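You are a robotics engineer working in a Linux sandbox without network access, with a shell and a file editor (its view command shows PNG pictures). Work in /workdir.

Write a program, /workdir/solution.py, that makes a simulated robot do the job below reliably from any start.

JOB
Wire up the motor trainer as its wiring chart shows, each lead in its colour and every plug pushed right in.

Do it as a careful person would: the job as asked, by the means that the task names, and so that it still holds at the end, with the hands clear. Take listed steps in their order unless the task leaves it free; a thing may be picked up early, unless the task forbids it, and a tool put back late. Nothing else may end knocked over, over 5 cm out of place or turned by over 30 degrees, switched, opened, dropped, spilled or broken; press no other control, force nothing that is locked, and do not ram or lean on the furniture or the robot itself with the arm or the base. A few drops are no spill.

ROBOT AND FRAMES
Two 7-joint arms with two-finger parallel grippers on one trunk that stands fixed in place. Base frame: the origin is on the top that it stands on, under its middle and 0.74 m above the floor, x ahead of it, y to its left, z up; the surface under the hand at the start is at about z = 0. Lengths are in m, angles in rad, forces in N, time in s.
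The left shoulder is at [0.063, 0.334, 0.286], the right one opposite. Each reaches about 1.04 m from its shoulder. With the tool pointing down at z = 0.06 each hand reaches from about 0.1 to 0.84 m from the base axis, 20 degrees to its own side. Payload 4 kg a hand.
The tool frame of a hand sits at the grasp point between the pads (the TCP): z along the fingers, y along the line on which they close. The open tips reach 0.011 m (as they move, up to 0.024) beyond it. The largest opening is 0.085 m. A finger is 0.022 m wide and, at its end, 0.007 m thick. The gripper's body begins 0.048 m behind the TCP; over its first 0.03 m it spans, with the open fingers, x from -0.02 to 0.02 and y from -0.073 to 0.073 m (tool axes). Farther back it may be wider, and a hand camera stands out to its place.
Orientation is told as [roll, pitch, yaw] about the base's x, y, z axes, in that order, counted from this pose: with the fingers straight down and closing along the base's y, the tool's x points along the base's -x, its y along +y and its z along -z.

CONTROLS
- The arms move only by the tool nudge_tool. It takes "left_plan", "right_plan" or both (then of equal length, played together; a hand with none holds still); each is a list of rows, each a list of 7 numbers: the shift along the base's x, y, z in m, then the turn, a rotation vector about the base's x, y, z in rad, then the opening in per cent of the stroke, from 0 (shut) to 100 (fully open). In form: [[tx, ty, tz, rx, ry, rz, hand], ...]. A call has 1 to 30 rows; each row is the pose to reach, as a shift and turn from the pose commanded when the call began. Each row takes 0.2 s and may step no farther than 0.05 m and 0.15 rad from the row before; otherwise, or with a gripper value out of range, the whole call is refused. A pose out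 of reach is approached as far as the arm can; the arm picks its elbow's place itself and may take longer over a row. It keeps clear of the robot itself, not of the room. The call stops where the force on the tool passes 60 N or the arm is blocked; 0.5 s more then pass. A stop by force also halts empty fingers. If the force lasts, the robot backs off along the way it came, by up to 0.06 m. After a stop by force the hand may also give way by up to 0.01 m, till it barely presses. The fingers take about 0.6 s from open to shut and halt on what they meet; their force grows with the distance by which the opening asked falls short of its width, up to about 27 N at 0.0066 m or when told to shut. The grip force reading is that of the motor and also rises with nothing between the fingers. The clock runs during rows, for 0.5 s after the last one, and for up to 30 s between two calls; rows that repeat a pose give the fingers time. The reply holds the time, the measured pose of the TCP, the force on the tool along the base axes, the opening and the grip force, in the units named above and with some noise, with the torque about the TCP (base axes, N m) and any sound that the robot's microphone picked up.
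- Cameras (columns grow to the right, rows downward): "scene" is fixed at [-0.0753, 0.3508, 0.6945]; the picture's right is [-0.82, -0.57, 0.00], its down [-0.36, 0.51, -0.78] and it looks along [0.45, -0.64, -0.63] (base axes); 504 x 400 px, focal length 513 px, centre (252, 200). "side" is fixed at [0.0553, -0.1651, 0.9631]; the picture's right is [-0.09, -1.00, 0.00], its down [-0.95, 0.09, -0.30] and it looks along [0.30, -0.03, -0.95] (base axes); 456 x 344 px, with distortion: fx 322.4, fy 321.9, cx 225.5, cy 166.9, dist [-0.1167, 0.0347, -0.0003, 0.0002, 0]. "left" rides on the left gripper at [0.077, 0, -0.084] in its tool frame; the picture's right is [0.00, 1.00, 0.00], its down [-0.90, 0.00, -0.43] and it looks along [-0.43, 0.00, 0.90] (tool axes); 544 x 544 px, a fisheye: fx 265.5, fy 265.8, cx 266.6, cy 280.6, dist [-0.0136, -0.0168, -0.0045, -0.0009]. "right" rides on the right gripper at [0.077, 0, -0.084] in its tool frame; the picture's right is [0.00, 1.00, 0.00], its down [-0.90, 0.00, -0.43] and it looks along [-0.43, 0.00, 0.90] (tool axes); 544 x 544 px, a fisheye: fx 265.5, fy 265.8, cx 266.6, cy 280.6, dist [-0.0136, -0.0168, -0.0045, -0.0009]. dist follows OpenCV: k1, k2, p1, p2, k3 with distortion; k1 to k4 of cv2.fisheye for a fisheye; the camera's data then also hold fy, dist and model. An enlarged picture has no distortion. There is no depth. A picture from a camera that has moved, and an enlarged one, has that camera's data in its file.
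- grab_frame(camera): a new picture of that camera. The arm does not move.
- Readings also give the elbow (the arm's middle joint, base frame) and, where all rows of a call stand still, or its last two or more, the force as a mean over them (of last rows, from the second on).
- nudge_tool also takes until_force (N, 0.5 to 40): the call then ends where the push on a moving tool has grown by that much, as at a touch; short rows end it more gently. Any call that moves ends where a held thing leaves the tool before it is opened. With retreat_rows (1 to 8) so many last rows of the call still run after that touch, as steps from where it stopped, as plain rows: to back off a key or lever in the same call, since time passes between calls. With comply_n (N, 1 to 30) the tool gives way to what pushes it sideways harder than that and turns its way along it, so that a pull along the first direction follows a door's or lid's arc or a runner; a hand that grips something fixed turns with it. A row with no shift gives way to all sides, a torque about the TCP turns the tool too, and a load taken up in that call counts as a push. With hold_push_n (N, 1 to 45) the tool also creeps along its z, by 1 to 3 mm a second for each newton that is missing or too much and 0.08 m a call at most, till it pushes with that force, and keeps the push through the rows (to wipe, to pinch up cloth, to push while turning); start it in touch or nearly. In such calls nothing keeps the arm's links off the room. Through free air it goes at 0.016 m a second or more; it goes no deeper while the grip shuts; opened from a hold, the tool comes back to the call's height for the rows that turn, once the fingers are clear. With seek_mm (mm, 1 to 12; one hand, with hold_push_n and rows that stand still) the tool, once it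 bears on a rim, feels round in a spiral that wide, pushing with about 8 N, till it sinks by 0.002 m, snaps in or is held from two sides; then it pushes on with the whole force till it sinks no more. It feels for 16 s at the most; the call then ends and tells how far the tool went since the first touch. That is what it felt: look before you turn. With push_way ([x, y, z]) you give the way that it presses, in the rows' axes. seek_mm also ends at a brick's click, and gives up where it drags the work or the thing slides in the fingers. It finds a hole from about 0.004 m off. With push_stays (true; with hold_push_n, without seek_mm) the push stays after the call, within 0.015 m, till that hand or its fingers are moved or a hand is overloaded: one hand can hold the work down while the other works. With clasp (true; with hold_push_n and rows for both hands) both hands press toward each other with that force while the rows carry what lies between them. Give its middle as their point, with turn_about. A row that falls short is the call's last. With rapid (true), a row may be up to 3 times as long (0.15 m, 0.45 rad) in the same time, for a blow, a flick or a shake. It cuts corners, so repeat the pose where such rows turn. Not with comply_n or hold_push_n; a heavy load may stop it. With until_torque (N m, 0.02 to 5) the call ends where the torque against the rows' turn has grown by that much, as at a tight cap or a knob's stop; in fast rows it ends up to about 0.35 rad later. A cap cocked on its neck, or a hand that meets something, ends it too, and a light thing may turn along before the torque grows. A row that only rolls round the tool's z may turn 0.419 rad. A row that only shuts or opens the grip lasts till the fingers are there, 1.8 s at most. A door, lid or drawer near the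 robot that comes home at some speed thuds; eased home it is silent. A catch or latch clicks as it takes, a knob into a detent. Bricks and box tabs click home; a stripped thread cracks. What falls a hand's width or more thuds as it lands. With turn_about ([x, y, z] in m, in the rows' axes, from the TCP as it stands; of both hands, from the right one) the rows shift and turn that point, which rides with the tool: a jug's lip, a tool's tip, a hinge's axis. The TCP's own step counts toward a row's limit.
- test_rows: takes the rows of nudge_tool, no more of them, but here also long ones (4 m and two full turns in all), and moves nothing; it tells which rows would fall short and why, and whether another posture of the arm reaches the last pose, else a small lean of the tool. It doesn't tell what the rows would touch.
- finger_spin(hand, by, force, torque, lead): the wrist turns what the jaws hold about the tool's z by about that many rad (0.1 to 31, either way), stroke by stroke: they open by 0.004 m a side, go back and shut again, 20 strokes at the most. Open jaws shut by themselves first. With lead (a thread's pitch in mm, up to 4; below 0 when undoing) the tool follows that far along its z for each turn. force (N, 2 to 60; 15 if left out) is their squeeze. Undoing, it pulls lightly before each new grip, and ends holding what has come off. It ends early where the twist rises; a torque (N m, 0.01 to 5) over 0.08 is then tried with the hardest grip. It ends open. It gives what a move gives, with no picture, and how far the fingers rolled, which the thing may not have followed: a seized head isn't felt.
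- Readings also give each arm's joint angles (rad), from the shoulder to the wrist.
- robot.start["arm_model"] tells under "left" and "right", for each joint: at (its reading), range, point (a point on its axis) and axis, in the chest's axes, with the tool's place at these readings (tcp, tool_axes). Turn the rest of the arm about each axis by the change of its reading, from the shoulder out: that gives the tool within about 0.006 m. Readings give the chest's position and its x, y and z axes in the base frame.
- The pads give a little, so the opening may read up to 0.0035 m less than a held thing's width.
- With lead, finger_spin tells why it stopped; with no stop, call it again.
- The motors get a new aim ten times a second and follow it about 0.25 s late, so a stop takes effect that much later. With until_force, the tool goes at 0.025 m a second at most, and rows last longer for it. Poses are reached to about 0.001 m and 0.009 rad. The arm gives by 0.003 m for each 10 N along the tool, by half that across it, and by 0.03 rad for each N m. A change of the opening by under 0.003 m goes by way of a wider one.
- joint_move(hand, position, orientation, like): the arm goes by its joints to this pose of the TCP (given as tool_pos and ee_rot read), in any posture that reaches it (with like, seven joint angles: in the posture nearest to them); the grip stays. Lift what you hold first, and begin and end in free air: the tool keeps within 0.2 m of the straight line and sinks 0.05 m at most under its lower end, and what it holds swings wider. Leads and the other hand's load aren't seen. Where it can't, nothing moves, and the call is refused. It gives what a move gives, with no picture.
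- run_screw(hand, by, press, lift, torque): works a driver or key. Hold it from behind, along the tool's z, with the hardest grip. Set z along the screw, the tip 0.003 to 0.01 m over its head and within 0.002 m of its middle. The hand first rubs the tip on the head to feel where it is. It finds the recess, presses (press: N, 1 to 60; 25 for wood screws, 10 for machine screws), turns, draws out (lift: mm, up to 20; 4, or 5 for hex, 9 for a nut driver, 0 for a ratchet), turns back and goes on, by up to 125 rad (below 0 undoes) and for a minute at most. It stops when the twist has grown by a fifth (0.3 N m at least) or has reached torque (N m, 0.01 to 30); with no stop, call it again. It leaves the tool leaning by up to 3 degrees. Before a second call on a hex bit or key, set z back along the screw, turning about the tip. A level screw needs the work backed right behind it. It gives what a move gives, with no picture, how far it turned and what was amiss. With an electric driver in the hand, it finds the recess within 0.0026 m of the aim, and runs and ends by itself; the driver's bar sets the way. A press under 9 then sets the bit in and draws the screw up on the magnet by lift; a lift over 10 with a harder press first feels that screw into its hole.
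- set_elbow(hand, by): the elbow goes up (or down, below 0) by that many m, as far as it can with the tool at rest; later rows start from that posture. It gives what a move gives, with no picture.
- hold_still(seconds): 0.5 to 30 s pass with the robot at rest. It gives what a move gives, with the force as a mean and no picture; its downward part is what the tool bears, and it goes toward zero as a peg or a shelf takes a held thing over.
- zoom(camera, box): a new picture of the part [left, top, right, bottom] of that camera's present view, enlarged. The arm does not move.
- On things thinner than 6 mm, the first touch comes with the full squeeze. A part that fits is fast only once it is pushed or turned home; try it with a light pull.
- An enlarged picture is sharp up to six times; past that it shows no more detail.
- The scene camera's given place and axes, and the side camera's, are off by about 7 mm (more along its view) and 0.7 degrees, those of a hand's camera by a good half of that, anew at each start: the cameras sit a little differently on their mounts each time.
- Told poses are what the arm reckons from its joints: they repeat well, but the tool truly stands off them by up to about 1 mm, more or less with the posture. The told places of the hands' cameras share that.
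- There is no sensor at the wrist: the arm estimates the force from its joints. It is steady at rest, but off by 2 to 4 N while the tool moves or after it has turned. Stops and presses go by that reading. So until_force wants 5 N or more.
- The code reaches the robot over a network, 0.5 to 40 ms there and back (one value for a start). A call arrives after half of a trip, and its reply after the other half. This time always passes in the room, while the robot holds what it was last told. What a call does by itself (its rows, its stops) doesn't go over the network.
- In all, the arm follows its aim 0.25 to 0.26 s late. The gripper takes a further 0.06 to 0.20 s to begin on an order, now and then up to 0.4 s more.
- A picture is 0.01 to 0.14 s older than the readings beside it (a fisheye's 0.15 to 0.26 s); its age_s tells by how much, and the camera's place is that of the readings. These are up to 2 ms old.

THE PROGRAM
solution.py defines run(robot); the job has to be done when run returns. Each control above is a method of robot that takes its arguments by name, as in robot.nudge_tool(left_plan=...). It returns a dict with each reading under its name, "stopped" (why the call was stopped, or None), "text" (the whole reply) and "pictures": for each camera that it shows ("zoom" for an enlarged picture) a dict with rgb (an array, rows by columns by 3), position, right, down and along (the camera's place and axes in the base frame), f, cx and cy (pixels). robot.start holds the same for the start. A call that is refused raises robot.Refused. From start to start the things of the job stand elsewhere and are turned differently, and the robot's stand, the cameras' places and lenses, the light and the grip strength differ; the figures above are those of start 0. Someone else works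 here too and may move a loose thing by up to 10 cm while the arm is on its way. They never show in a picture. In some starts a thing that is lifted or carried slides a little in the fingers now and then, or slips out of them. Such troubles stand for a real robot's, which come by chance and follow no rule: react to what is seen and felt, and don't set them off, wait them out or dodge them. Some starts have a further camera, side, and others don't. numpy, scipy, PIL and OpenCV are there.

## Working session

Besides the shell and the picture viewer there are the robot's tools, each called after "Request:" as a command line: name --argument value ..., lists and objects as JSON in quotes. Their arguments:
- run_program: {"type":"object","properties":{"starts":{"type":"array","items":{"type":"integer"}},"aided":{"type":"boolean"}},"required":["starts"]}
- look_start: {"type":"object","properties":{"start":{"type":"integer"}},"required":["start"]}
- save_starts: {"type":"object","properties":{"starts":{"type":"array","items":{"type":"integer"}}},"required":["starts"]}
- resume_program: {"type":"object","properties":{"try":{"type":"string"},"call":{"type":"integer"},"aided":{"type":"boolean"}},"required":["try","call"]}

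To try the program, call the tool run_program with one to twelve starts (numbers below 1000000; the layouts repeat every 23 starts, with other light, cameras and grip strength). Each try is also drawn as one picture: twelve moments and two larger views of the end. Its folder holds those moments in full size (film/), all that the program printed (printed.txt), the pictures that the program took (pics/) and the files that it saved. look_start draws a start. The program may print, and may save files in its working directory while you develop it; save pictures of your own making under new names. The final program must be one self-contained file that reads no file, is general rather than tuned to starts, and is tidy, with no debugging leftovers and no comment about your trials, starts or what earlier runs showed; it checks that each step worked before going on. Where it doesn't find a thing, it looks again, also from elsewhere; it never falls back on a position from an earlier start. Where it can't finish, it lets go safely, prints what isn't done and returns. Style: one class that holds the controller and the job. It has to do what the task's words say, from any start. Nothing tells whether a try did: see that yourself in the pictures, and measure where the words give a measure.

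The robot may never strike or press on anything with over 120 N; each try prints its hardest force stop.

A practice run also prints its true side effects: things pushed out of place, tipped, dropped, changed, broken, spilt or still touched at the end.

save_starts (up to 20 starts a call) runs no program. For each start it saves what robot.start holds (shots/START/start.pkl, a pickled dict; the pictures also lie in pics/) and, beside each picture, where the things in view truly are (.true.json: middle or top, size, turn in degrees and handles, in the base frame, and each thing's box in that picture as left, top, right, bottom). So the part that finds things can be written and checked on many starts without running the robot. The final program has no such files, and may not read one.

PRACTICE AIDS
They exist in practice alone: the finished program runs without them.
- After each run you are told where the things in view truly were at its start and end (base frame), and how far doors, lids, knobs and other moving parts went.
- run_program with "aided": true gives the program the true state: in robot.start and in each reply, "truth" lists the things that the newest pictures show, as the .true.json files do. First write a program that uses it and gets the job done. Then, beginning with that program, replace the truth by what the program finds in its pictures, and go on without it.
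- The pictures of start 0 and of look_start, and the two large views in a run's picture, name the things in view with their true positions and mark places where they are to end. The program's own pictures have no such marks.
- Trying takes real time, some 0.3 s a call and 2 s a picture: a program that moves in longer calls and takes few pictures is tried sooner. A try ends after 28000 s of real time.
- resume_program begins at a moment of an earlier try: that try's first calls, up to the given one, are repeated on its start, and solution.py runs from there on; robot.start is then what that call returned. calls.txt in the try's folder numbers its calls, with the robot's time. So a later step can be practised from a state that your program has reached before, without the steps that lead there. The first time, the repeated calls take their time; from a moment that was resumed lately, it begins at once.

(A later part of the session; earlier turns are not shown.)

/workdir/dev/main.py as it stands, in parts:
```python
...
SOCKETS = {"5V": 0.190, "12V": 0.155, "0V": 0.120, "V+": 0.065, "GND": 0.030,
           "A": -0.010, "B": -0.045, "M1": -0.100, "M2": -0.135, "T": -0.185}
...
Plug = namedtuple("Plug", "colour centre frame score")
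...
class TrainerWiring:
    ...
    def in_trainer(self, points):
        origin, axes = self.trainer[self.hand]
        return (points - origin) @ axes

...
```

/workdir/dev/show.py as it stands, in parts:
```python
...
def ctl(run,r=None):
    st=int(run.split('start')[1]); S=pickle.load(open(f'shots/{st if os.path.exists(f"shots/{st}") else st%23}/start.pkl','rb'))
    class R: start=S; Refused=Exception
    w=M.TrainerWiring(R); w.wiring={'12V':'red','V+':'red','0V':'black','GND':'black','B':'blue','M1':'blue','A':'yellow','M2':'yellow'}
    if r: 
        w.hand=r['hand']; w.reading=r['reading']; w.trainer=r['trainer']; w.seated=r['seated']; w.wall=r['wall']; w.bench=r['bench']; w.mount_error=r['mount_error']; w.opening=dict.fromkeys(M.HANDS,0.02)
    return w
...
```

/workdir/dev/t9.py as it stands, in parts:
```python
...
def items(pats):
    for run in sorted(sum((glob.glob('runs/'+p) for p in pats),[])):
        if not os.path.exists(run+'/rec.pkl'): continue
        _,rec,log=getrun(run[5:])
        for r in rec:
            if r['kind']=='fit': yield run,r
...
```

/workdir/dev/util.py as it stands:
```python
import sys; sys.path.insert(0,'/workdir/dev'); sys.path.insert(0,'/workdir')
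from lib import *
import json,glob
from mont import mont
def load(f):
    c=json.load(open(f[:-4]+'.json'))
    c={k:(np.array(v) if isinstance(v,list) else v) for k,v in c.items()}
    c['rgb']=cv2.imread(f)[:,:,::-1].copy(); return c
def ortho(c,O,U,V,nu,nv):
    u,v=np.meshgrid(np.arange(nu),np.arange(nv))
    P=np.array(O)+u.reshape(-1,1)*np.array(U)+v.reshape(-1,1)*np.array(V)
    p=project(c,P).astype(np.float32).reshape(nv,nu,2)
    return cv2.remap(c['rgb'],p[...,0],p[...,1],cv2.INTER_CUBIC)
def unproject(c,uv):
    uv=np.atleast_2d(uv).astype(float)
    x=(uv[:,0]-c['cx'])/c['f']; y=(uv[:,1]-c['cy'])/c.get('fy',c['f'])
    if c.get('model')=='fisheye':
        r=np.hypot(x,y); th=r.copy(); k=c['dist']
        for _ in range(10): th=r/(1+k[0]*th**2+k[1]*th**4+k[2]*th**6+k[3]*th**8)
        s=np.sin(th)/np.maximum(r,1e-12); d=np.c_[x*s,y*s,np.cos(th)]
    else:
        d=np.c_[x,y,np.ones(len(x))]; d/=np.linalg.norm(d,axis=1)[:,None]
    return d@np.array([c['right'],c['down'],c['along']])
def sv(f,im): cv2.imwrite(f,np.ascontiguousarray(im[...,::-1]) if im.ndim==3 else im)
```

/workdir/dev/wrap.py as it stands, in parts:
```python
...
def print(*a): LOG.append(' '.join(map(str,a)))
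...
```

Request:
run_program --starts '[305859]' --aided true

```text
start 305859: the program ran to its end; ended at 531 s after 375 calls; force stops 0; side effects: none; picture: runs/031_start305859/film.png
truly, at the start (base frame, m): black lead middle [0.25, 0.038, 0.003]; black plug middle [0.343, 0.076, 0.006], turned -83.0 degrees; black plug middle [0.349, 0.022, 0.006], turned -83.0 degrees; red lead middle [0.171, -0.056, 0.003]; red plug middle [0.265, -0.02, 0.006], turned -85.0 degrees; red plug middle [0.27, -0.074, 0.006], turned -85.0 degrees; blue lead middle [0.231, -0.177, 0.003]; blue plug middle [0.327, -0.148, 0.006], turned -88.0 degrees; blue plug middle [0.328, -0.202, 0.006], turned -88.0 degrees; yellow lead middle [0.167, -0.238, 0.003]; yellow plug middle [0.268, -0.239, 0.006], turned -106.0 degrees; yellow plug middle [0.253, -0.291, 0.006], turned -106.0 degrees; wiring chart middle [0.598, -0.056, 0.133], turned -89.0 degrees; blue upper arm middle [0.298, 0.317, 0.131], turned to 43.0 degrees (shut 30.0, open 120.0); training arm turntable middle [0.325, 0.284, 0.079], turned to 40.0 degrees (shut -60.0, open 60.0)
truly, at the end (base frame, m): black lead middle [0.289, -0.027, 0.019]; black plug middle [0.382, 0.025, 0.036], turned -89.0 degrees; black plug middle [0.382, -0.065, 0.036], turned -90.0 degrees; red lead middle [0.288, 0.013, 0.019]; red plug middle [0.382, 0.06, 0.036], turned -90.0 degrees; red plug middle [0.382, -0.03, 0.036], turned -90.0 degrees; blue lead middle [0.287, -0.167, 0.02]; blue plug middle [0.382, -0.14, 0.036], turned -90.0 degrees; blue plug middle [0.382, -0.195, 0.036], turned -90.0 degrees; yellow lead middle [0.29, -0.167, 0.023]; yellow plug middle [0.382, -0.105, 0.036], turned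 -90.0 degrees; yellow plug middle [0.382, -0.23, 0.036], turned -90.0 degrees
truly, parts that move: blue upper arm turns from 30 (shut) to 120 (open) degrees: 43 at the start, 43 to 43 on the way, 43 at the end; training arm turntable turns from -60 (shut) to 60 (open) degrees: 40 at the start, 40 to 40 on the way, 40 at the end; green forearm turns from -105 (shut) to 20 (open) degrees: -96 at the start, -96 to -96 on the way, -96 at the end
setback: the fingers don't hold the black plug alone
setback: the fingers don't hold the black plug alone
setback: the black plug isn't where it was seen
setback: the black plug isn't where it was seen
the black plug in GND gets another push
all eight plugs are in | seeks 0 pops 0 refused 0 leant 0
```

```bash
cd /workdir && sed -n 214,240p runs/030_start305859/calls.txt | tr '\n' ';'; echo; python3 - <<'E'
import cv2,glob,numpy as np
P=sorted(glob.glob('runs/030_start305859/pics/*.png'))
print([p[-12:] for p in P[-25:-15]])
a=[cv2.resize(cv2.imread(p),(380,380)) for p in P[-20:-16]]
cv2.imwrite('v/a.png',np.clip(np.hstack(a)*1.4,0,255).astype(np.uint8))
E
grep -E "^MOVE|WAY|^setback|another|exit|fit2" runs/031_start305859/log.txt | tail -24 | sed -e 's/, False//; s/, None//; s/\.0\b//g' | cut -c1-120
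```

```text
214 345.9 s zoom;215 345.9 s zoom;216 346.0 s zoom;217 348.4 s joint_move;218 349.3 s nudge_tool;219 349.3 s zoom;220 352.7 s joint_move;221 353.6 s nudge_tool;222 353.6 s zoom;223 356.8 s joint_move;224 358.3 s nudge_tool;225 360.2 s nudge_tool;226 361.7 s nudge_tool;227 362.8 s nudge_tool;228 363.9 s nudge_tool;229 365.2 s nudge_tool;230 370.4 s nudge_tool;231 371.5 s nudge_tool;232 371.5 s zoom;233 372.9 s nudge_tool;234 375.2 s nudge_tool;235 376.1 s nudge_tool;236 377.2 s nudge_tool;237 378.3 s nudge_tool;238 379.4 s nudge_tool;239 381.0 s joint_move;240 381.9 s nudge_tool;
['225_zoom.png', '229_zoom.png', '236_zoom.png', '246_zoom.png', '247_zoom.png', '248_zoom.png', '251_zoom.png', '254_zoom.png', '265_zoom.png', '275_zoom.png']
  fit2 black score 0.88 [-47.1, 117.5, 6.8] err [-0.1, 1.1, 0.8] yaw 6.4/7 pitch 0.4/0 z [0, 0.012]
  WAY 0.38 ('left', -0.001, 0) landing [4, 0]
setback: the fingers don't hold the black plug alone
MOVE black [-44, 122] yaw 7 -> GND hind 1.08 cost 0.43 ('left', -0.007, 0) 0.1s
  fit2 black score 0.84 [-47.4, 120.1, 7] err [-0.4, 0.8, 1] yaw 4.9/5 pitch 0.7/0 z [0, 0.012]
  WAY 1.54 ('left', -0.001, 0) landing [14, -0]
setback: the fingers don't hold the black plug alone
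MOVE black [-106, 114] yaw 7 -> GND hind 1.07 cost 0.06 ('left', -0.004, 0) 0.1s
setback: the black plug isn't where it was seen
MOVE black [-76, 99] yaw -0 -> GND hind 0.74 cost 0.12 ('left', -0.004, 0) 0.1s
setback: the black plug isn't where it was seen
MOVE black [-43, 123] yaw -0 -> GND hind 1.26 cost 0.99 ('right', -0.007, 0) 0.1s
  fit2 black score 0.78 [-47.7, 123.7, 6.2] err [1.4, 0.6, 0.3] yaw 5.9/6 pitch 1.1/0 z [0, 0.012]
  WAY 1.94 ('right', -0.007, 0) landing [20, -0]
  exit [4, 4]
MOVE black [-49, 170] yaw 37 -> 0V hind 1.82 cost 0.07 ('right', -0.004, 0) 0.1s
  fit2 black score 0.93 [-52.3, 166.9, 7.8] err [1.6, -0.1, 0.9] yaw 33.8/34 pitch -1.1/0 z [0, 0.014]
  WAY 0.07 ('right', -0.004, 0) landing [0, 0]
  exit [0, 0]
MOVE red [-70, 123] yaw 22 -> 12V hind 0.36 cost 0.04 ('right', -0.004, 0) 0.1s
  fit2 red score 0.89 [-67.4, 124.9, 7.6] err [1.4, -0.1, 0.6] yaw 24.5/24 pitch 0/0 z [0, 0.014]
  WAY 0.85 ('right', -0.007, 0) landing [0, 16]
  exit [8, 8]
the black plug in GND gets another push
```

View /workdir/v/a.png

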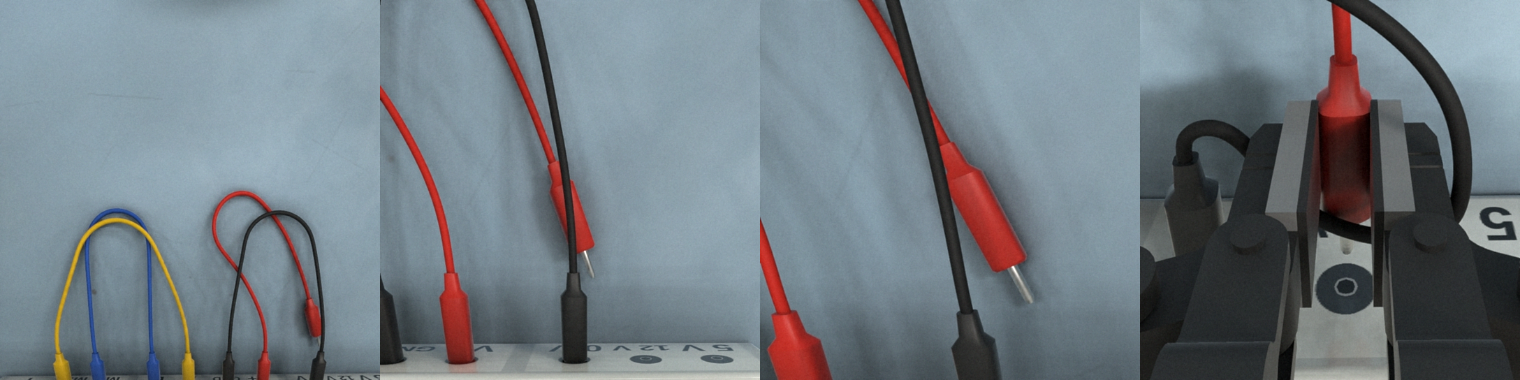

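```bash
cd /workdir && cat > dev/t29.py <<'E'
"""picks from under a seated lead: sweep side against the side of the target, and what followed"""
from show import *
import re,collections
rows=collections.defaultdict(list)
for run in sorted(sum((glob.glob('runs/'+g) for g in sys.argv[1:]),[])):
    try: rec,log=pickle.load(open(run+'/rec.pkl','rb'))
    except Exception: continue
    L=open(run+'/log.txt').read().split('\n'); n=0; info={}
    for i,l in enumerate(L):
        m=re.match(r'   #(\d+)',l)
        if m: n=int(m.group(1))
        if l.startswith('MOVE') and '->' in l: name=re.search(r'-> (\S+)',l).group(1)
        if l.startswith('  WAY'):
            j=next((k for k in range(i+1,len(L)) if L[k].startswith(('setback','the '))),len(L)-1)
            ex=[k for k in range(i,j) if L[k].startswith('  exit')]
            F=max([np.linalg.norm(eval(re.search(r'F (\[.*?\])',L[k]).group(1))[:2]) for k in range(ex[0]+1,min(ex[0]+3,j)) if ' F [' in L[k]],default=0) if ex else -1
            info[n]=(name,eval(re.search(r'\(.*\)',l).group(0)),eval(l.split('landing')[1]),L[j],F)
    for r in rec:
        if r['kind']!='clutter' or r['n'] not in info: continue
        w=ctl(run,r); plug=M.Plug(*r['plug']); name,way,land,res,F=info[r['n']]
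        x,y,_=w.in_trainer(plug.centre)
        over=[s for s in w.seated if abs(y-M.SOCKETS[s])<0.015]
        if not over or x<-0.11 or way[4] is not None or F<0: continue
        side=np.sign(land[1]*plug.frame[1,1]*(M.SOCKETS[name]-y))
        rows[side].append(f"{run[5:8]}/{int(run.split('start')[1])%23}:{name}({x*1000:.0f},{(y-M.SOCKETS[over[0]])*1000:.0f}) {land[1]:.0f} F{F:.0f}{'' if 'snapped' in res else ' SETBACK'}")
for k,v in rows.items(): print({1:'landed on target side',-1:'landed on far side',0:'no sweep'}[int(k)],len(v),sum('SETBACK' in s for s in v),'\n  ',' | '.join(v))
E
python3 dev/t29.py '02[1235-9]_*' '031_*'
```

```text
no sweep 7 1 
   023/5:0V(-79,-2) 0 F3 | 023/13:A(-89,-15) -0 F2 | 025/13:A(-89,-15) -0 F1 | 027/5:0V(-87,-14) -0 F3 | 028/12:B(-74,12) 0 F1 | 028/7:GND(-81,-14) 0 F2 | 029/5:GND(-30,-10) -0 F3 SETBACK
landed on far side 13 4 
   023/12:GND(-48,7) 5 F1 | 025/5:0V(-51,12) 16 F2 | 026/5:0V(-51,12) 16 F2 SETBACK | 026/5:0V(-52,12) 16 F1 | 026/13:A(-89,-15) -5 F3 | 026/13:A(-89,-15) -5 F0 | 026/13:A(-89,-15) -5 F1 | 027/9:GND(-54,9) 10 F2 | 027/9:GND(-60,2) 16 F6 SETBACK | 028/18:V+(-52,-6) -16 F1 | 028/9:B(-67,4) 10 F9 SETBACK | 028/9:M1(-63,11) 22 F11 SETBACK | 029/9:B(-68,4) 10 F2
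landed on target side 8 0 
   027/9:B(-68,5) -22 F2 | 027/9:M1(-77,-9) -16 F2 | 027/9:B(-61,7) -22 F2 | 027/5:12V(-67,3) 16 F1 | 028/18:GND(-54,-3) -10 F2 | 029/9:B(-61,-0) -16 F1 | 029/9:12V(-53,14) 5 F2 | 031/5:12V(-67,5) 16 F1
```

```bash
cd /workdir; ls; ls dev; cmp dev/main.py dev/main_030.py && echo same; wc -l dev/main.py; ls runs | tail -20
```

```text
__pycache__
dev
mont.py
pics
runs
shots
solution.py
start0
v
ba0.py
col.py
col2.py
edit24.py
fault.py
geo.py
kin.py
lay.py
lib.py
main.py
main_016.py
main_018.py
main_021.py
main_022.py
main_023.py
main_025.py
main_026.py
main_027.py
main_030.py
main_v1.py
mk.sh
pressall.py
show.py
starts.txt
stress.py
t1.py
t10.py
t11.py
t12.py
t13.py
t14.py
t15.py
t16.py
t17.py
t18.py
t19.py
t2.py
t20.py
t21.py
t22.py
t23.py
t24.py
t25.py
t26.py
t27.py
t28.py
t29.py
t3.py
t4.py
t5.py
t6.py
t7.py
t8.py
t9.py
tidy.py
util.py
wrap.py
same
1407 dev/main.py
028_start6
028_start7
028_start9
029_start32
029_start43
029_start5
029_start9
030_start167734
030_start245002
030_start305859
030_start307419
030_start410915
030_start475511
030_start594001
030_start627003
030_start667352
030_start733173
030_start74463
030_start845875
031_start305859
```

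```bash
cd /workdir; sed -n 1,480p dev/main.py
```

```text
"""Wire up the motor trainer: four leads, eight banana plugs, one row of sockets.

The hand cameras find the trainer and read its chart, and the socket row calibrates
them.  Each plug is then found by its colour, picked from above, measured between
the fingers, lined up with its socket and pushed until it snaps home.
"""
from collections import namedtuple
from contextlib import contextmanager
from itertools import combinations

import cv2
import numpy as np
from scipy.ndimage import map_coordinates
from scipy.optimize import least_squares
from scipy.spatial.transform import Rotation

COLOURS = ("red", "black", "blue", "yellow")
# The red, green and blue light that each colour's ink swallows.
INKS = np.array([(0.2, 0.69, 0.69), (0.58, 0.58, 0.58), (0.83, 0.53, 0.15), (0.08, 0.25, 0.96)])

# The trainer's frame: origin on the bench under the middle of its front, x into it, y to its left.
SOCKETS = {"5V": 0.190, "12V": 0.155, "0V": 0.120, "V+": 0.065, "GND": 0.030,
           "A": -0.010, "B": -0.045, "M1": -0.100, "M2": -0.135, "T": -0.185}
SOCKET_HEIGHT = 0.036
SOCKET_RADIUS = 0.008
CHART_MIDDLE, CHART_LEAN = (0.2, 0.0, 0.133), 0.6
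KEEP_OUT = [((0.0, -0.22, 0.0), (0.10, 0.22, 0.06)),        # the trainer's case
            ((0.05, -0.20, 0.0), (0.10, 0.20, 0.105)),      # its motor and heat sink
            ((0.11, -0.40, 0.0), (0.40, 0.40, 0.10)),       # the chart that leans behind it
            ((0.15, -0.40, 0.0), (0.40, 0.40, 0.18)),
            ((0.19, -0.40, 0.0), (0.40, 0.40, 0.28)),
            ((-0.16, 0.29, 0.0), (0.02, 0.50, 0.06)),       # the training arm beside it
            ((-0.20, 0.33, 0.0), (-0.02, 0.50, 0.22))]
POST = [((-0.09, -0.055, 0.0), (0.09, 0.055, 0.12)), ((-0.03, -0.03, 0.0), (0.03, 0.03, 1.0))]   # base frame

# A plug's frame: origin in the middle of its body, x toward the pin, z up.
PLUG_TIP, PLUG_FRONT, PLUG_END, PLUG_HALF = 0.029, 0.015, -0.025, 0.006
PLUG_PARTS = {  # cross-sections: place along x, half width, exponent of the superellipse
    "body": [(0.0151, 0.0051, 2.9), (0.014, 0.0059, 2.9), (-0.0153, 0.0059, 2.9), (-0.0183, 0.0033, 2.0)],
    "tail": [(-0.0183, 0.0033, 2.0), (-0.0254, 0.0028, 2.0)],
    "pin": [(0.015, 0.00165, 2.0), (0.027, 0.0017, 2.0), (0.029, 0.0008, 2.0)],
    "cable": [(-0.025, 0.0021, 2.0), (-0.035, 0.0021, 2.0)]}

STROKE = 0.085
FINGER_REACH = 0.024      # how far nearly shut fingertips stand beyond the tool point
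FINGER_HALF_WIDTH = 0.011
DOWN = np.diag([-1.0, 1.0, -1.0])
UP = np.array([0.0, 0.0, 1.0])
HANDS = ("left", "right")
REST_JOINTS = (0.1, -0.2, 0.0, 1.15, 0.0, 1.1)

READY_OPENING = 0.020
HOLD_WIDTHS = (0.0105, 0.0138)     # the opening reads between these when the fingers hold a plug's body alone
SAFE_HEIGHT = 0.14        # of the tool point, above all leads
CARRY_HEIGHT = 0.058      # of a held plug
STAND_OFF = 0.012         # of its pin from the socket, while both are measured
HOME_PUSH = 0.012         # how far the arm aims beyond a plug's seat: it gives like a spring, here with about 19 N
FIRM_PLACES = (-0.004, -0.001, -0.007, -0.010, -0.013)       # where along a plug the fingers hold it to push it in
END_PLACES = (0.005, 0.01, -0.016, -0.019, -0.031, -0.039)   # where they may hold it only to draw it aside
LEANS = (0.0, -0.15, -0.3, 0.15)                             # of the fingers, along the plug
MOST_STEPS = 40
MAP_REACH = 90            # a clutter map has 1 mm cells, so many of them to each side of the plug

Plug = namedtuple("Plug", "colour centre frame score")
Way = namedtuple("Way", "cost hand place lean flipped aside path")


def turn(vector):
    return cv2.Rodrigues(np.asarray(vector, float))[0]


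def turn_between(start, end):
    return Rotation.from_matrix(end @ start.T).as_rotvec()


def heading_frame(yaw, pitch=0.0):
    """Axes with x along a heading; a positive pitch dips x."""
    return turn([0, 0, yaw]) @ turn([0, pitch, 0])


def yaw_of(frame):
    return np.arctan2(frame[1, 0], frame[0, 0])


def wrap(angle):
    return (angle + np.pi) % (2 * np.pi) - np.pi


def box_corners(low, high):
    return np.array([[x, y, z] for x in (low[0], high[0]) for y in (low[1], high[1]) for z in (low[2], high[2])])


def project(view, points):
    """Pixels of points in the base frame."""
    x, y, z = np.moveaxis((np.asarray(points) - view["position"]) @ view["axes"], -1, 0)
    if view["dist"] is None:
        scale = 1 / np.maximum(z, 1e-6)
    else:
        radius = np.maximum(np.hypot(x, y), 1e-9)
        angle = np.minimum(np.arctan2(radius, z), 1.4)
        scale = angle * np.polyval([*view["dist"][::-1], 1], angle ** 2) / radius
    return np.stack([view["cx"] + view["f"] * scale * x, view["cy"] + view["fy"] * scale * y], -1)


def sample(image, pixels):
    """An image's values at a two-dimensional array of pixels."""
    pixels = pixels.astype(np.float32)
    return cv2.remap(image, pixels[..., 0], pixels[..., 1], cv2.INTER_LINEAR)


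def plane_grid(origin, row_axis, column_axis, rows, columns):
    return origin + rows[:, None, None] * row_axis + columns[None, :, None] * column_axis


def hull_mask(shape, pixels):
    mask = np.zeros(shape[:2], np.uint8)
    cv2.fillConvexPoly(mask, cv2.convexHull(np.round(np.clip(pixels, -9999, 9999)).astype(np.int32)), 1)
    return mask


def disc(size):
    return cv2.getStructuringElement(cv2.MORPH_ELLIPSE, (size, size))


def colour_map(tone, colour):
    """How much each pixel looks like a lead of that colour: about 0 on the bench, about 1 on the lead.

    tone: the logarithm of a picture's colours over the bench's colour.
    """
    red, green, blue = np.moveaxis(tone, -1, 0)
    if colour == "red":
        value = (red - green - 0.1) / 0.8
    elif colour == "yellow":
        value = (green - blue - 0.1 - 1.5 * np.maximum(red - green - 0.45, 0)) / 0.8
    elif colour == "blue":
        value = (blue - red - 0.1) / 0.5
    else:
        warmth = cv2.GaussianBlur(red - blue, (0, 0), 1.2)   # shadows keep the bench's blue, black doesn't
        value = (np.clip((-tone.mean(-1) - 0.2) / 0.6, 0, 1.2)
                 * np.clip(warmth / 0.1, 0, 1) * np.clip((0.65 - warmth) / 0.2, 0, 1))
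    return np.clip(value, 0, 1.2).astype(np.float32)


def area_round(cells, first, last, half_width):
    """For each cell, the sum over a box that spans rows first to last and so many columns to each side."""
    reach = max(-first, last)
    box = np.zeros((2 * reach + 1, 2 * half_width + 1), np.float32)
    box[reach + first:reach + last + 1] = 1
    return cv2.filter2D(cells, -1, box, borderType=cv2.BORDER_CONSTANT)


def plug_template(yaw, cell):
    """Weights that respond to a plug lying at that yaw in a map whose rows run along x."""
    reach = int(0.036 / cell)
    x, y = np.mgrid[-reach:reach + 1, -reach:reach + 1] * cell * 1000
    along, across = x * np.cos(yaw) + y * np.sin(yaw), np.abs(y * np.cos(yaw) - x * np.sin(yaw))
    weights = np.zeros(x.shape, np.float32)
    for first, last, inner, outer, weight in ((-14, 14, 0, 4.5, 1.0), (-30, -16, 0, 2, 0.3), (-14, 14, 9, 12, -0.5),
                                              (18, 32, 0, 6, -0.4), (-28, -20, 6, 9, -0.2)):
        zone = (along >= first) & (along <= last) & (across >= inner) & (across <= outer)
        weights += zone * (weight / zone.sum())
    return weights


def plug_vertices(part):
    angle = np.arange(24) * np.pi / 12
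    rings = []
    for place, half, power in PLUG_PARTS[part]:
        radius = half / (np.abs(np.cos(angle)) ** power + np.abs(np.sin(angle)) ** power) ** (1 / power)
        rings.append(np.c_[np.full(24, place), radius * np.cos(angle), radius * np.sin(angle)])
    return np.vstack(rings)


def plug_outline(view, centre, frame):
    """Points on a plug's silhouette (in its own frame), their outward normals in the picture, and which are metal."""
    vertices = {part: plug_vertices(part) for part in PLUG_PARTS}
    pixels = {part: project(view, centre + v @ frame.T).astype(np.float32) for part, v in vertices.items()}
    order = {part: cv2.convexHull(p, returnPoints=False).ravel() for part, p in pixels.items()}
    step = 0.0007 * view["f"] / np.linalg.norm(centre - view["position"])
    points, normals, metal = [], [], []
    for part, covers in (("body", ("tail",)), ("tail", ("body", "cable")), ("pin", ("body",))):
        ring = np.r_[order[part], order[part][0]]
        polygon, solid = pixels[part][ring], vertices[part][ring]
        edges = np.diff(polygon, axis=0)
        lengths = np.maximum(np.linalg.norm(edges, axis=1), 1e-6)
        ends = np.cumsum(lengths)
        for distance in np.arange(step / 2, ends[-1], step / 2 if part == "pin" else step):
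            k = np.searchsorted(ends, distance)
            share = 1 - (ends[k] - distance) / lengths[k]
            pixel = polygon[k] + share * edges[k]
            normal = np.array([edges[k, 1], -edges[k, 0]]) / lengths[k]
            normal *= np.sign(normal @ (pixel - polygon.mean(0)))
            outside = tuple(map(float, pixel + 0.4 * step * normal))
            if all(cv2.pointPolygonTest(pixels[c][order[c]], outside, False) < 0 for c in covers):
                points.append(solid[k] + share * (solid[k + 1] - solid[k]))
                normals.append(normal)
                metal.append(part == "pin")
    return np.array(points), np.array(normals), np.array(metal)


class Setback(Exception):
    """A step didn't work; the job looks again and goes on."""


class TrainerWiring:
    def __init__(self, robot):
        self.robot = robot
        self.reading = start = robot.start
        self.aim = {hand: self.pose(hand) for hand in HANDS}
        self.opening = dict.fromkeys(HANDS, STROKE)
        self.heard = ""
        chest, chest_axes = np.array(start["chest position"]), np.array(start["chest axes"])
        self.arm, self.lens, self.mount = {}, {}, {}
        for hand in HANDS:
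            model, picture = start["arm_model"][hand], start["pictures"][hand]
            self.arm[hand] = {
                "at": np.array(model["at"]), "range": np.array(model["range"]),
                "points": chest + np.array(model["point"]) @ chest_axes, "axes": np.array(model["axis"]) @ chest_axes,
                "tcp": chest + np.array(model["tcp"]) @ chest_axes,
                "tool": (np.array(model["tool_axes"]) @ chest_axes).T}
            position, tool = self.pose(hand)
            self.lens[hand] = picture
            self.mount[hand] = (tool.T @ (picture["position"] - position),
                                tool.T @ np.array([picture[k] for k in ("right", "down", "along")]).T)
        self.mount_error = {hand: np.zeros(6) for hand in HANDS}
        self.bench = {}              # the bench's colour in each camera
        self.trainer = {}            # the trainer's origin and axes as each arm measures them
        self.parked = {hand: self.skeleton(hand, np.r_[REST_JOINTS, 0]) for hand in HANDS}
        self.wall = self.parked["right"][:, 1].min() - 0.11      # until it is seen, it is taken to be close by
        self.wiring = {}             # the colour that the chart gives each socket
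        self.hand = "right"          # the arm at work; the other one is parked
        self.ready = []              # the hands that are calibrated
        self.seated = set()
        self.in_doubt = False        # whether a plug may have left its socket
        self.loose = []              # the plugs last seen lying
        self.slipped = set()         # the sockets whose plugs left the fingers while they were pushed in
        self.standing_out = {}       # by socket, how far the plugs stand out that were last seen not right in
        self.presses = []            # the sockets whose plugs were pressed once more
        self.failures = []           # where a plug was sought, and the hand and the place along it that were tried

    # ------------------------------------------------------------------ motion

    def pose(self, hand):
        tool = Rotation.from_euler("xyz", self.reading[hand + "_ee_rot"]).as_matrix() @ DOWN
        return np.array(self.reading[hand + "_tool_pos"]), tool

    def joints(self, hand):
        return np.array(self.reading[hand + "_joint angles"])

    def take(self, reply):
        self.reading = reply
        sounds = " ".join(line for line in reply["text"].splitlines() if line.startswith("heard"))
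        self.heard += sounds
        self.in_doubt |= "pop" in sounds

    @staticmethod
    def in_steps(pose, goals, length, angle):
        poses = []
        for position, tool in goals:
            shift, spin = position - pose[0], turn_between(pose[1], tool)
            count = int(np.ceil(max(np.linalg.norm(shift) / length, np.linalg.norm(spin) / angle, 1)))
            poses += [(pose[0] + shift * k / count, turn(spin * k / count) @ pose[1]) for k in range(1, count + 1)]
            pose = (position, tool)
        return poses

    def move(self, *goals, speed=0.15, opening=None, settle=0, **options):
        """Take the working hand through some poses; tell whether it got to the last one."""
        hand = self.hand
        if opening is not None:
            self.opening[hand] = opening
        poses = self.in_steps(self.aim[hand], goals or [self.aim[hand]], 0.2 * speed, 0.12)
        poses += poses[-1:] * settle
        for first in range(0, len(poses), 24):
            origin, tool = self.aim[hand]
            part = poses[first:first + 24]
            rows = [[*map(float, p - origin), *map(float, turn_between(tool, t)), 100 * self.opening[hand] / STROKE]
                    for p, t in part]
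            self.take(self.robot.nudge_tool(**{hand + "_plan": rows}, **options))
            if self.reading["stopped"] or "out of reach" in self.reading["text"]:
                self.aim[hand] = self.pose(hand)
                return False
            self.aim[hand] = part[-1]
        return True

    def must_move(self, *goals, **options):
        if not self.move(*goals, **options):
            raise Setback("the hand didn't get where it was sent")

    def shifted(self, shift):
        position, tool = self.aim[self.hand]
        return position + shift, tool

    def travel(self, pose, joints):
        """Go through free air to a pose, in a chosen posture."""
        hand = self.hand
        angles = Rotation.from_matrix(pose[1] @ DOWN).as_euler("xyz")
        try:
            self.take(self.robot.joint_move(hand=hand, position=pose[0].tolist(), orientation=angles.tolist(),
                                            like=joints.tolist()))
        except self.robot.Refused as refusal:
            raise Setback(f"no way for the {hand} arm: {refusal}")
        if self.reading["stopped"] or np.linalg.norm(self.pose(hand)[0] - pose[0]) > 0.005:
            self.aim[hand] = self.pose(hand)
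            raise Setback("the arm didn't get where it was sent")
        self.aim[hand] = pose

    def go_to(self, *poses):
        """Travel to the first pose in a posture from which the others can be reached as well."""
        joints = self.best_posture(self.hand, poses)[1]
        if joints is None:
            raise Setback("a pose is out of reach")
        self.travel(poses[0], joints)

    def go_to_view(self, eye):
        """Bring the hand's camera to a place above the bench; tell whether it could."""
        best = (np.inf, None, None)
        for extra, yaw, pitch in ((0.0, 0.0, 0.0), (0.15, 0.6, 0.0), (0.15, -0.6, 0.0),
                                  (0.3, 0.0, -0.25), (0.4, 1.2, 0.0)):
            tool = self.facing(yaw, pitch) @ DOWN
            pose = eye - tool @ self.mount[self.hand][0], tool
            if extra < best[0] and self.gap(pose, self.opening[self.hand]) > 0.01:
                cost, joints = self.best_posture(self.hand, [pose])
                if cost + extra < best[0]:
                    best = cost + extra, pose, joints
        if best[1] is not None:
            self.travel(*best[1:])
            self.move(settle=1)
        return best[1] is not None

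    def park(self):
        """Fold the working arm up above its shoulder, by way of a place that is high and off the wall."""
        hand, now = self.hand, self.joints(self.hand)
        position, tool = self.aim[hand]
        halfway = self.postures(hand, (np.maximum(position, (-np.inf, self.wall + 0.17, 0.3)), tool))
        roll = np.clip(now[6], -2.7, 2.7)
        rest = np.r_[REST_JOINTS, np.copysign(2.7, roll)]

        def drawback(joints):
            room = min(self.least_room(hand, now, joints), self.least_room(hand, joints, rest), 0.03)
            return min(self.posture_cost(hand, joints), 20) + 0.3 * np.linalg.norm(joints - now) - 300 * room

        for joints in sorted((np.r_[joints[:6], roll] for joints in halfway), key=drawback)[:3]:
            try:
                for posture in (joints, rest):
                    self.travel(self.forward(hand, posture)[:2], posture)
                return
            except Setback as setback:
                print(f"setback: {setback}")
        raise Setback(f"the {hand} arm can't be parked")

    def use(self, hand):
        """Make this the working hand."""
        if hand != self.hand:
            self.park()
            self.hand = hand

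    # -------------------------------------------------------------- kinematics

    def forward(self, hand, joints):
        """The tool's pose, and a point on each joint's axis with that axis."""
        arm = self.arm[hand]
        spin, shift, points, axes = np.eye(3), np.zeros(3), [], []
        for point, axis, angle in zip(arm["points"], arm["axes"], joints - arm["at"]):
            points.append(spin @ point + shift)
            axes.append(spin @ axis)
            spin = spin @ turn(axis * angle)
            shift = points[-1] - spin @ point
        return spin @ arm["tcp"] + shift, spin @ arm["tool"], np.array(points), np.array(axes)

    def follow(self, hand, joints, pose, rounds=2):
        """Reach a nearby pose with the least joint motion, as the arm itself does."""
        for _ in range(rounds):
            position, tool, points, axes = self.forward(hand, joints)
            error = np.r_[pose[0] - position, cv2.Rodrigues(pose[1] @ tool.T)[0].ravel()]
            jacobian = np.r_[np.cross(axes, position - points).T, axes.T]
            joints = joints + jacobian.T @ np.linalg.solve(jacobian @ jacobian.T + 1e-4 * np.eye(6), error)
        return joints, jacobian, np.linalg.norm(error[:3])

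    def postures(self, hand, pose):
        """Joint angles for a pose, with the elbow swung to various places."""
        joints = self.joints(hand)
        for step in self.in_steps(self.forward(hand, joints)[:2], [pose], 0.03, 0.2):
            joints = self.follow(hand, joints, step)[0]
        joints, jacobian, miss = self.follow(hand, joints, pose, 5)
        if miss > 0.002:
            return []
        found, first_way = [joints], np.linalg.svd(jacobian)[2][-1]
        for way in (first_way, -first_way):
            swung = joints
            for _ in range(9):
                swung, jacobian, _ = self.follow(hand, swung + 0.3 * way, pose, 3)
                idle = np.linalg.svd(jacobian)[2][-1]
                way = idle * np.sign(idle @ way)
                found.append(swung)
        return [wrap(joints) for joints in found]

    def skeleton(self, hand, joints):
        position, _, points, _ = self.forward(hand, joints)
        corners = [points[1], points[3], points[5], position]
        return np.vstack([np.linspace(a, b, 6) for a, b in zip(corners, corners[1:])])

    def posture_cost(self, hand, joints):
        """Zero for an easy posture, more near joint limits, singularities and obstacles; infinite if barred."""
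        limits = self.arm[hand]["range"]
        margins = np.minimum(joints - limits[:, 0], limits[:, 1] - joints)
        body = self.skeleton(hand, joints)
        elbow, links = body[5], body[3:13]
        rooms = [(margins.min(), 0.04, 0.3), (joints[3], 0.3, 0.8), (abs(joints[5]), 0.1, 0.4),
                 (abs(joints[1]), -0.3, 0.3), (elbow[2], 0.42, 0.6),
                 (np.hypot(links[:, 0], links[:, 1]).min(), 0.11, 0.16),
                 (elbow[1] - self.wall, 0.095, 0.16),
                 (np.linalg.norm(body[:, None] - self.parked[HANDS[hand == "left"]], axis=2).min(), 0.13, 0.2)]
        if any(room <= least for room, least, _ in rooms):
            return np.inf
        return sum(max((easy - room) / (easy - least), 0) ** 2 for room, least, easy in rooms)

    def path_cost(self, hand, joints, poses, limit=np.inf):
        """The worst posture met while the tool goes through these poses."""
        worst = self.posture_cost(hand, joints)
        for step in self.in_steps(poses[0], poses[1:], 0.05, 0.3):
            if worst >= limit:
                return np.inf
            joints, _, miss = self.follow(hand, joints, step)
            worst = max(worst, self.posture_cost(hand, joints) if miss < 0.02 else np.inf)
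        return worst

    def best_posture(self, hand, poses):
        """The cost and the joint angles of the best posture in which to begin a path."""
        now, best = self.joints(hand), (np.inf, None)
        for joints in self.postures(hand, poses[0]):
            swing = 0.08 * np.linalg.norm(joints - now)
            cost = swing + self.path_cost(hand, joints, poses, best[0] - swing)
            if cost < best[0] and self.least_room(hand, now, joints) > 0:
                best = cost, joints
        return best

    def least_room(self, hand, start, end):
        """The room to spare, from the bench and from all that is fixed, on the way from one posture to another."""
        steps = [self.forward(hand, joints) for joints in np.linspace(start, end, 16)[1:-1]]
        return min(min(position[2] - 0.09, points[3, 1] - self.wall - 0.09,
                       self.gap((position, tool), self.opening[hand]) - 0.005)
                   for position, tool, points, _ in steps)

    def is_clear(self, poses, opening):
        """Whether the hand stays off all that is fixed on its way through these poses."""
        return all(self.gap(pose, opening) > 0.0015 for pose in self.in_steps(poses[0], poses, 0.008, 0.2))

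    def gap(self, pose, opening):
        """The hand's least distance to what is fixed: the trainer, its seated plugs, its neighbours and the wall."""
        half = opening / 2
        balls = [(0, 0, -0.09, 0.042), (0, 0, -0.15, 0.048), (0, 0, -0.22, 0.055), (0, 0, -0.31, 0.086),
                 (0.085, 0, -0.095, 0.028), (0.04, 0, -0.18, 0.045)]
        for side in (-1, 1):
            balls.append((0, side * (0.044 + 0.2 * half), -0.06, 0.022))
            for x in (-1, 1):
                balls += [(x * 0.007, side * (half + 0.004), 0.018, 0.004),
                          (x * 0.005, side * (half + 0.008), 0.002, 0.007),
                          (x * 0.005, side * (half + 0.009), -0.012, 0.008),
                          (x * 0.005, side * (half + 0.016), -0.034, 0.015)]
        balls = np.array(balls)
        centres, radii = pose[0] + balls[:, :3] @ pose[1].T, balls[:, 3]
        boxes = [(centres, box) for box in POST]
        if self.trainer:
            local = self.in_trainer(centres)
            boxes += [(local, box) for box in KEEP_OUT + [self.seated_box(name) for name in self.seated]]
        gaps = [np.linalg.norm(points - np.clip(points, *box), axis=1) for points, box in boxes]
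        return (np.min(gaps + [centres[:, 1] - self.wall], axis=0) - radii).min()

    # ------------------------------------------------------------- the trainer

    def at(self, x, y, z):
        """A point of the trainer's frame in the base frame."""
        origin, axes = self.trainer[self.hand]
        return origin + axes @ (x, y, z)

    def in_trainer(self, points):
        origin, axes = self.trainer[self.hand]
        return (points - origin) @ axes

    def facing(self, yaw=0.0, pitch=0.0):
```

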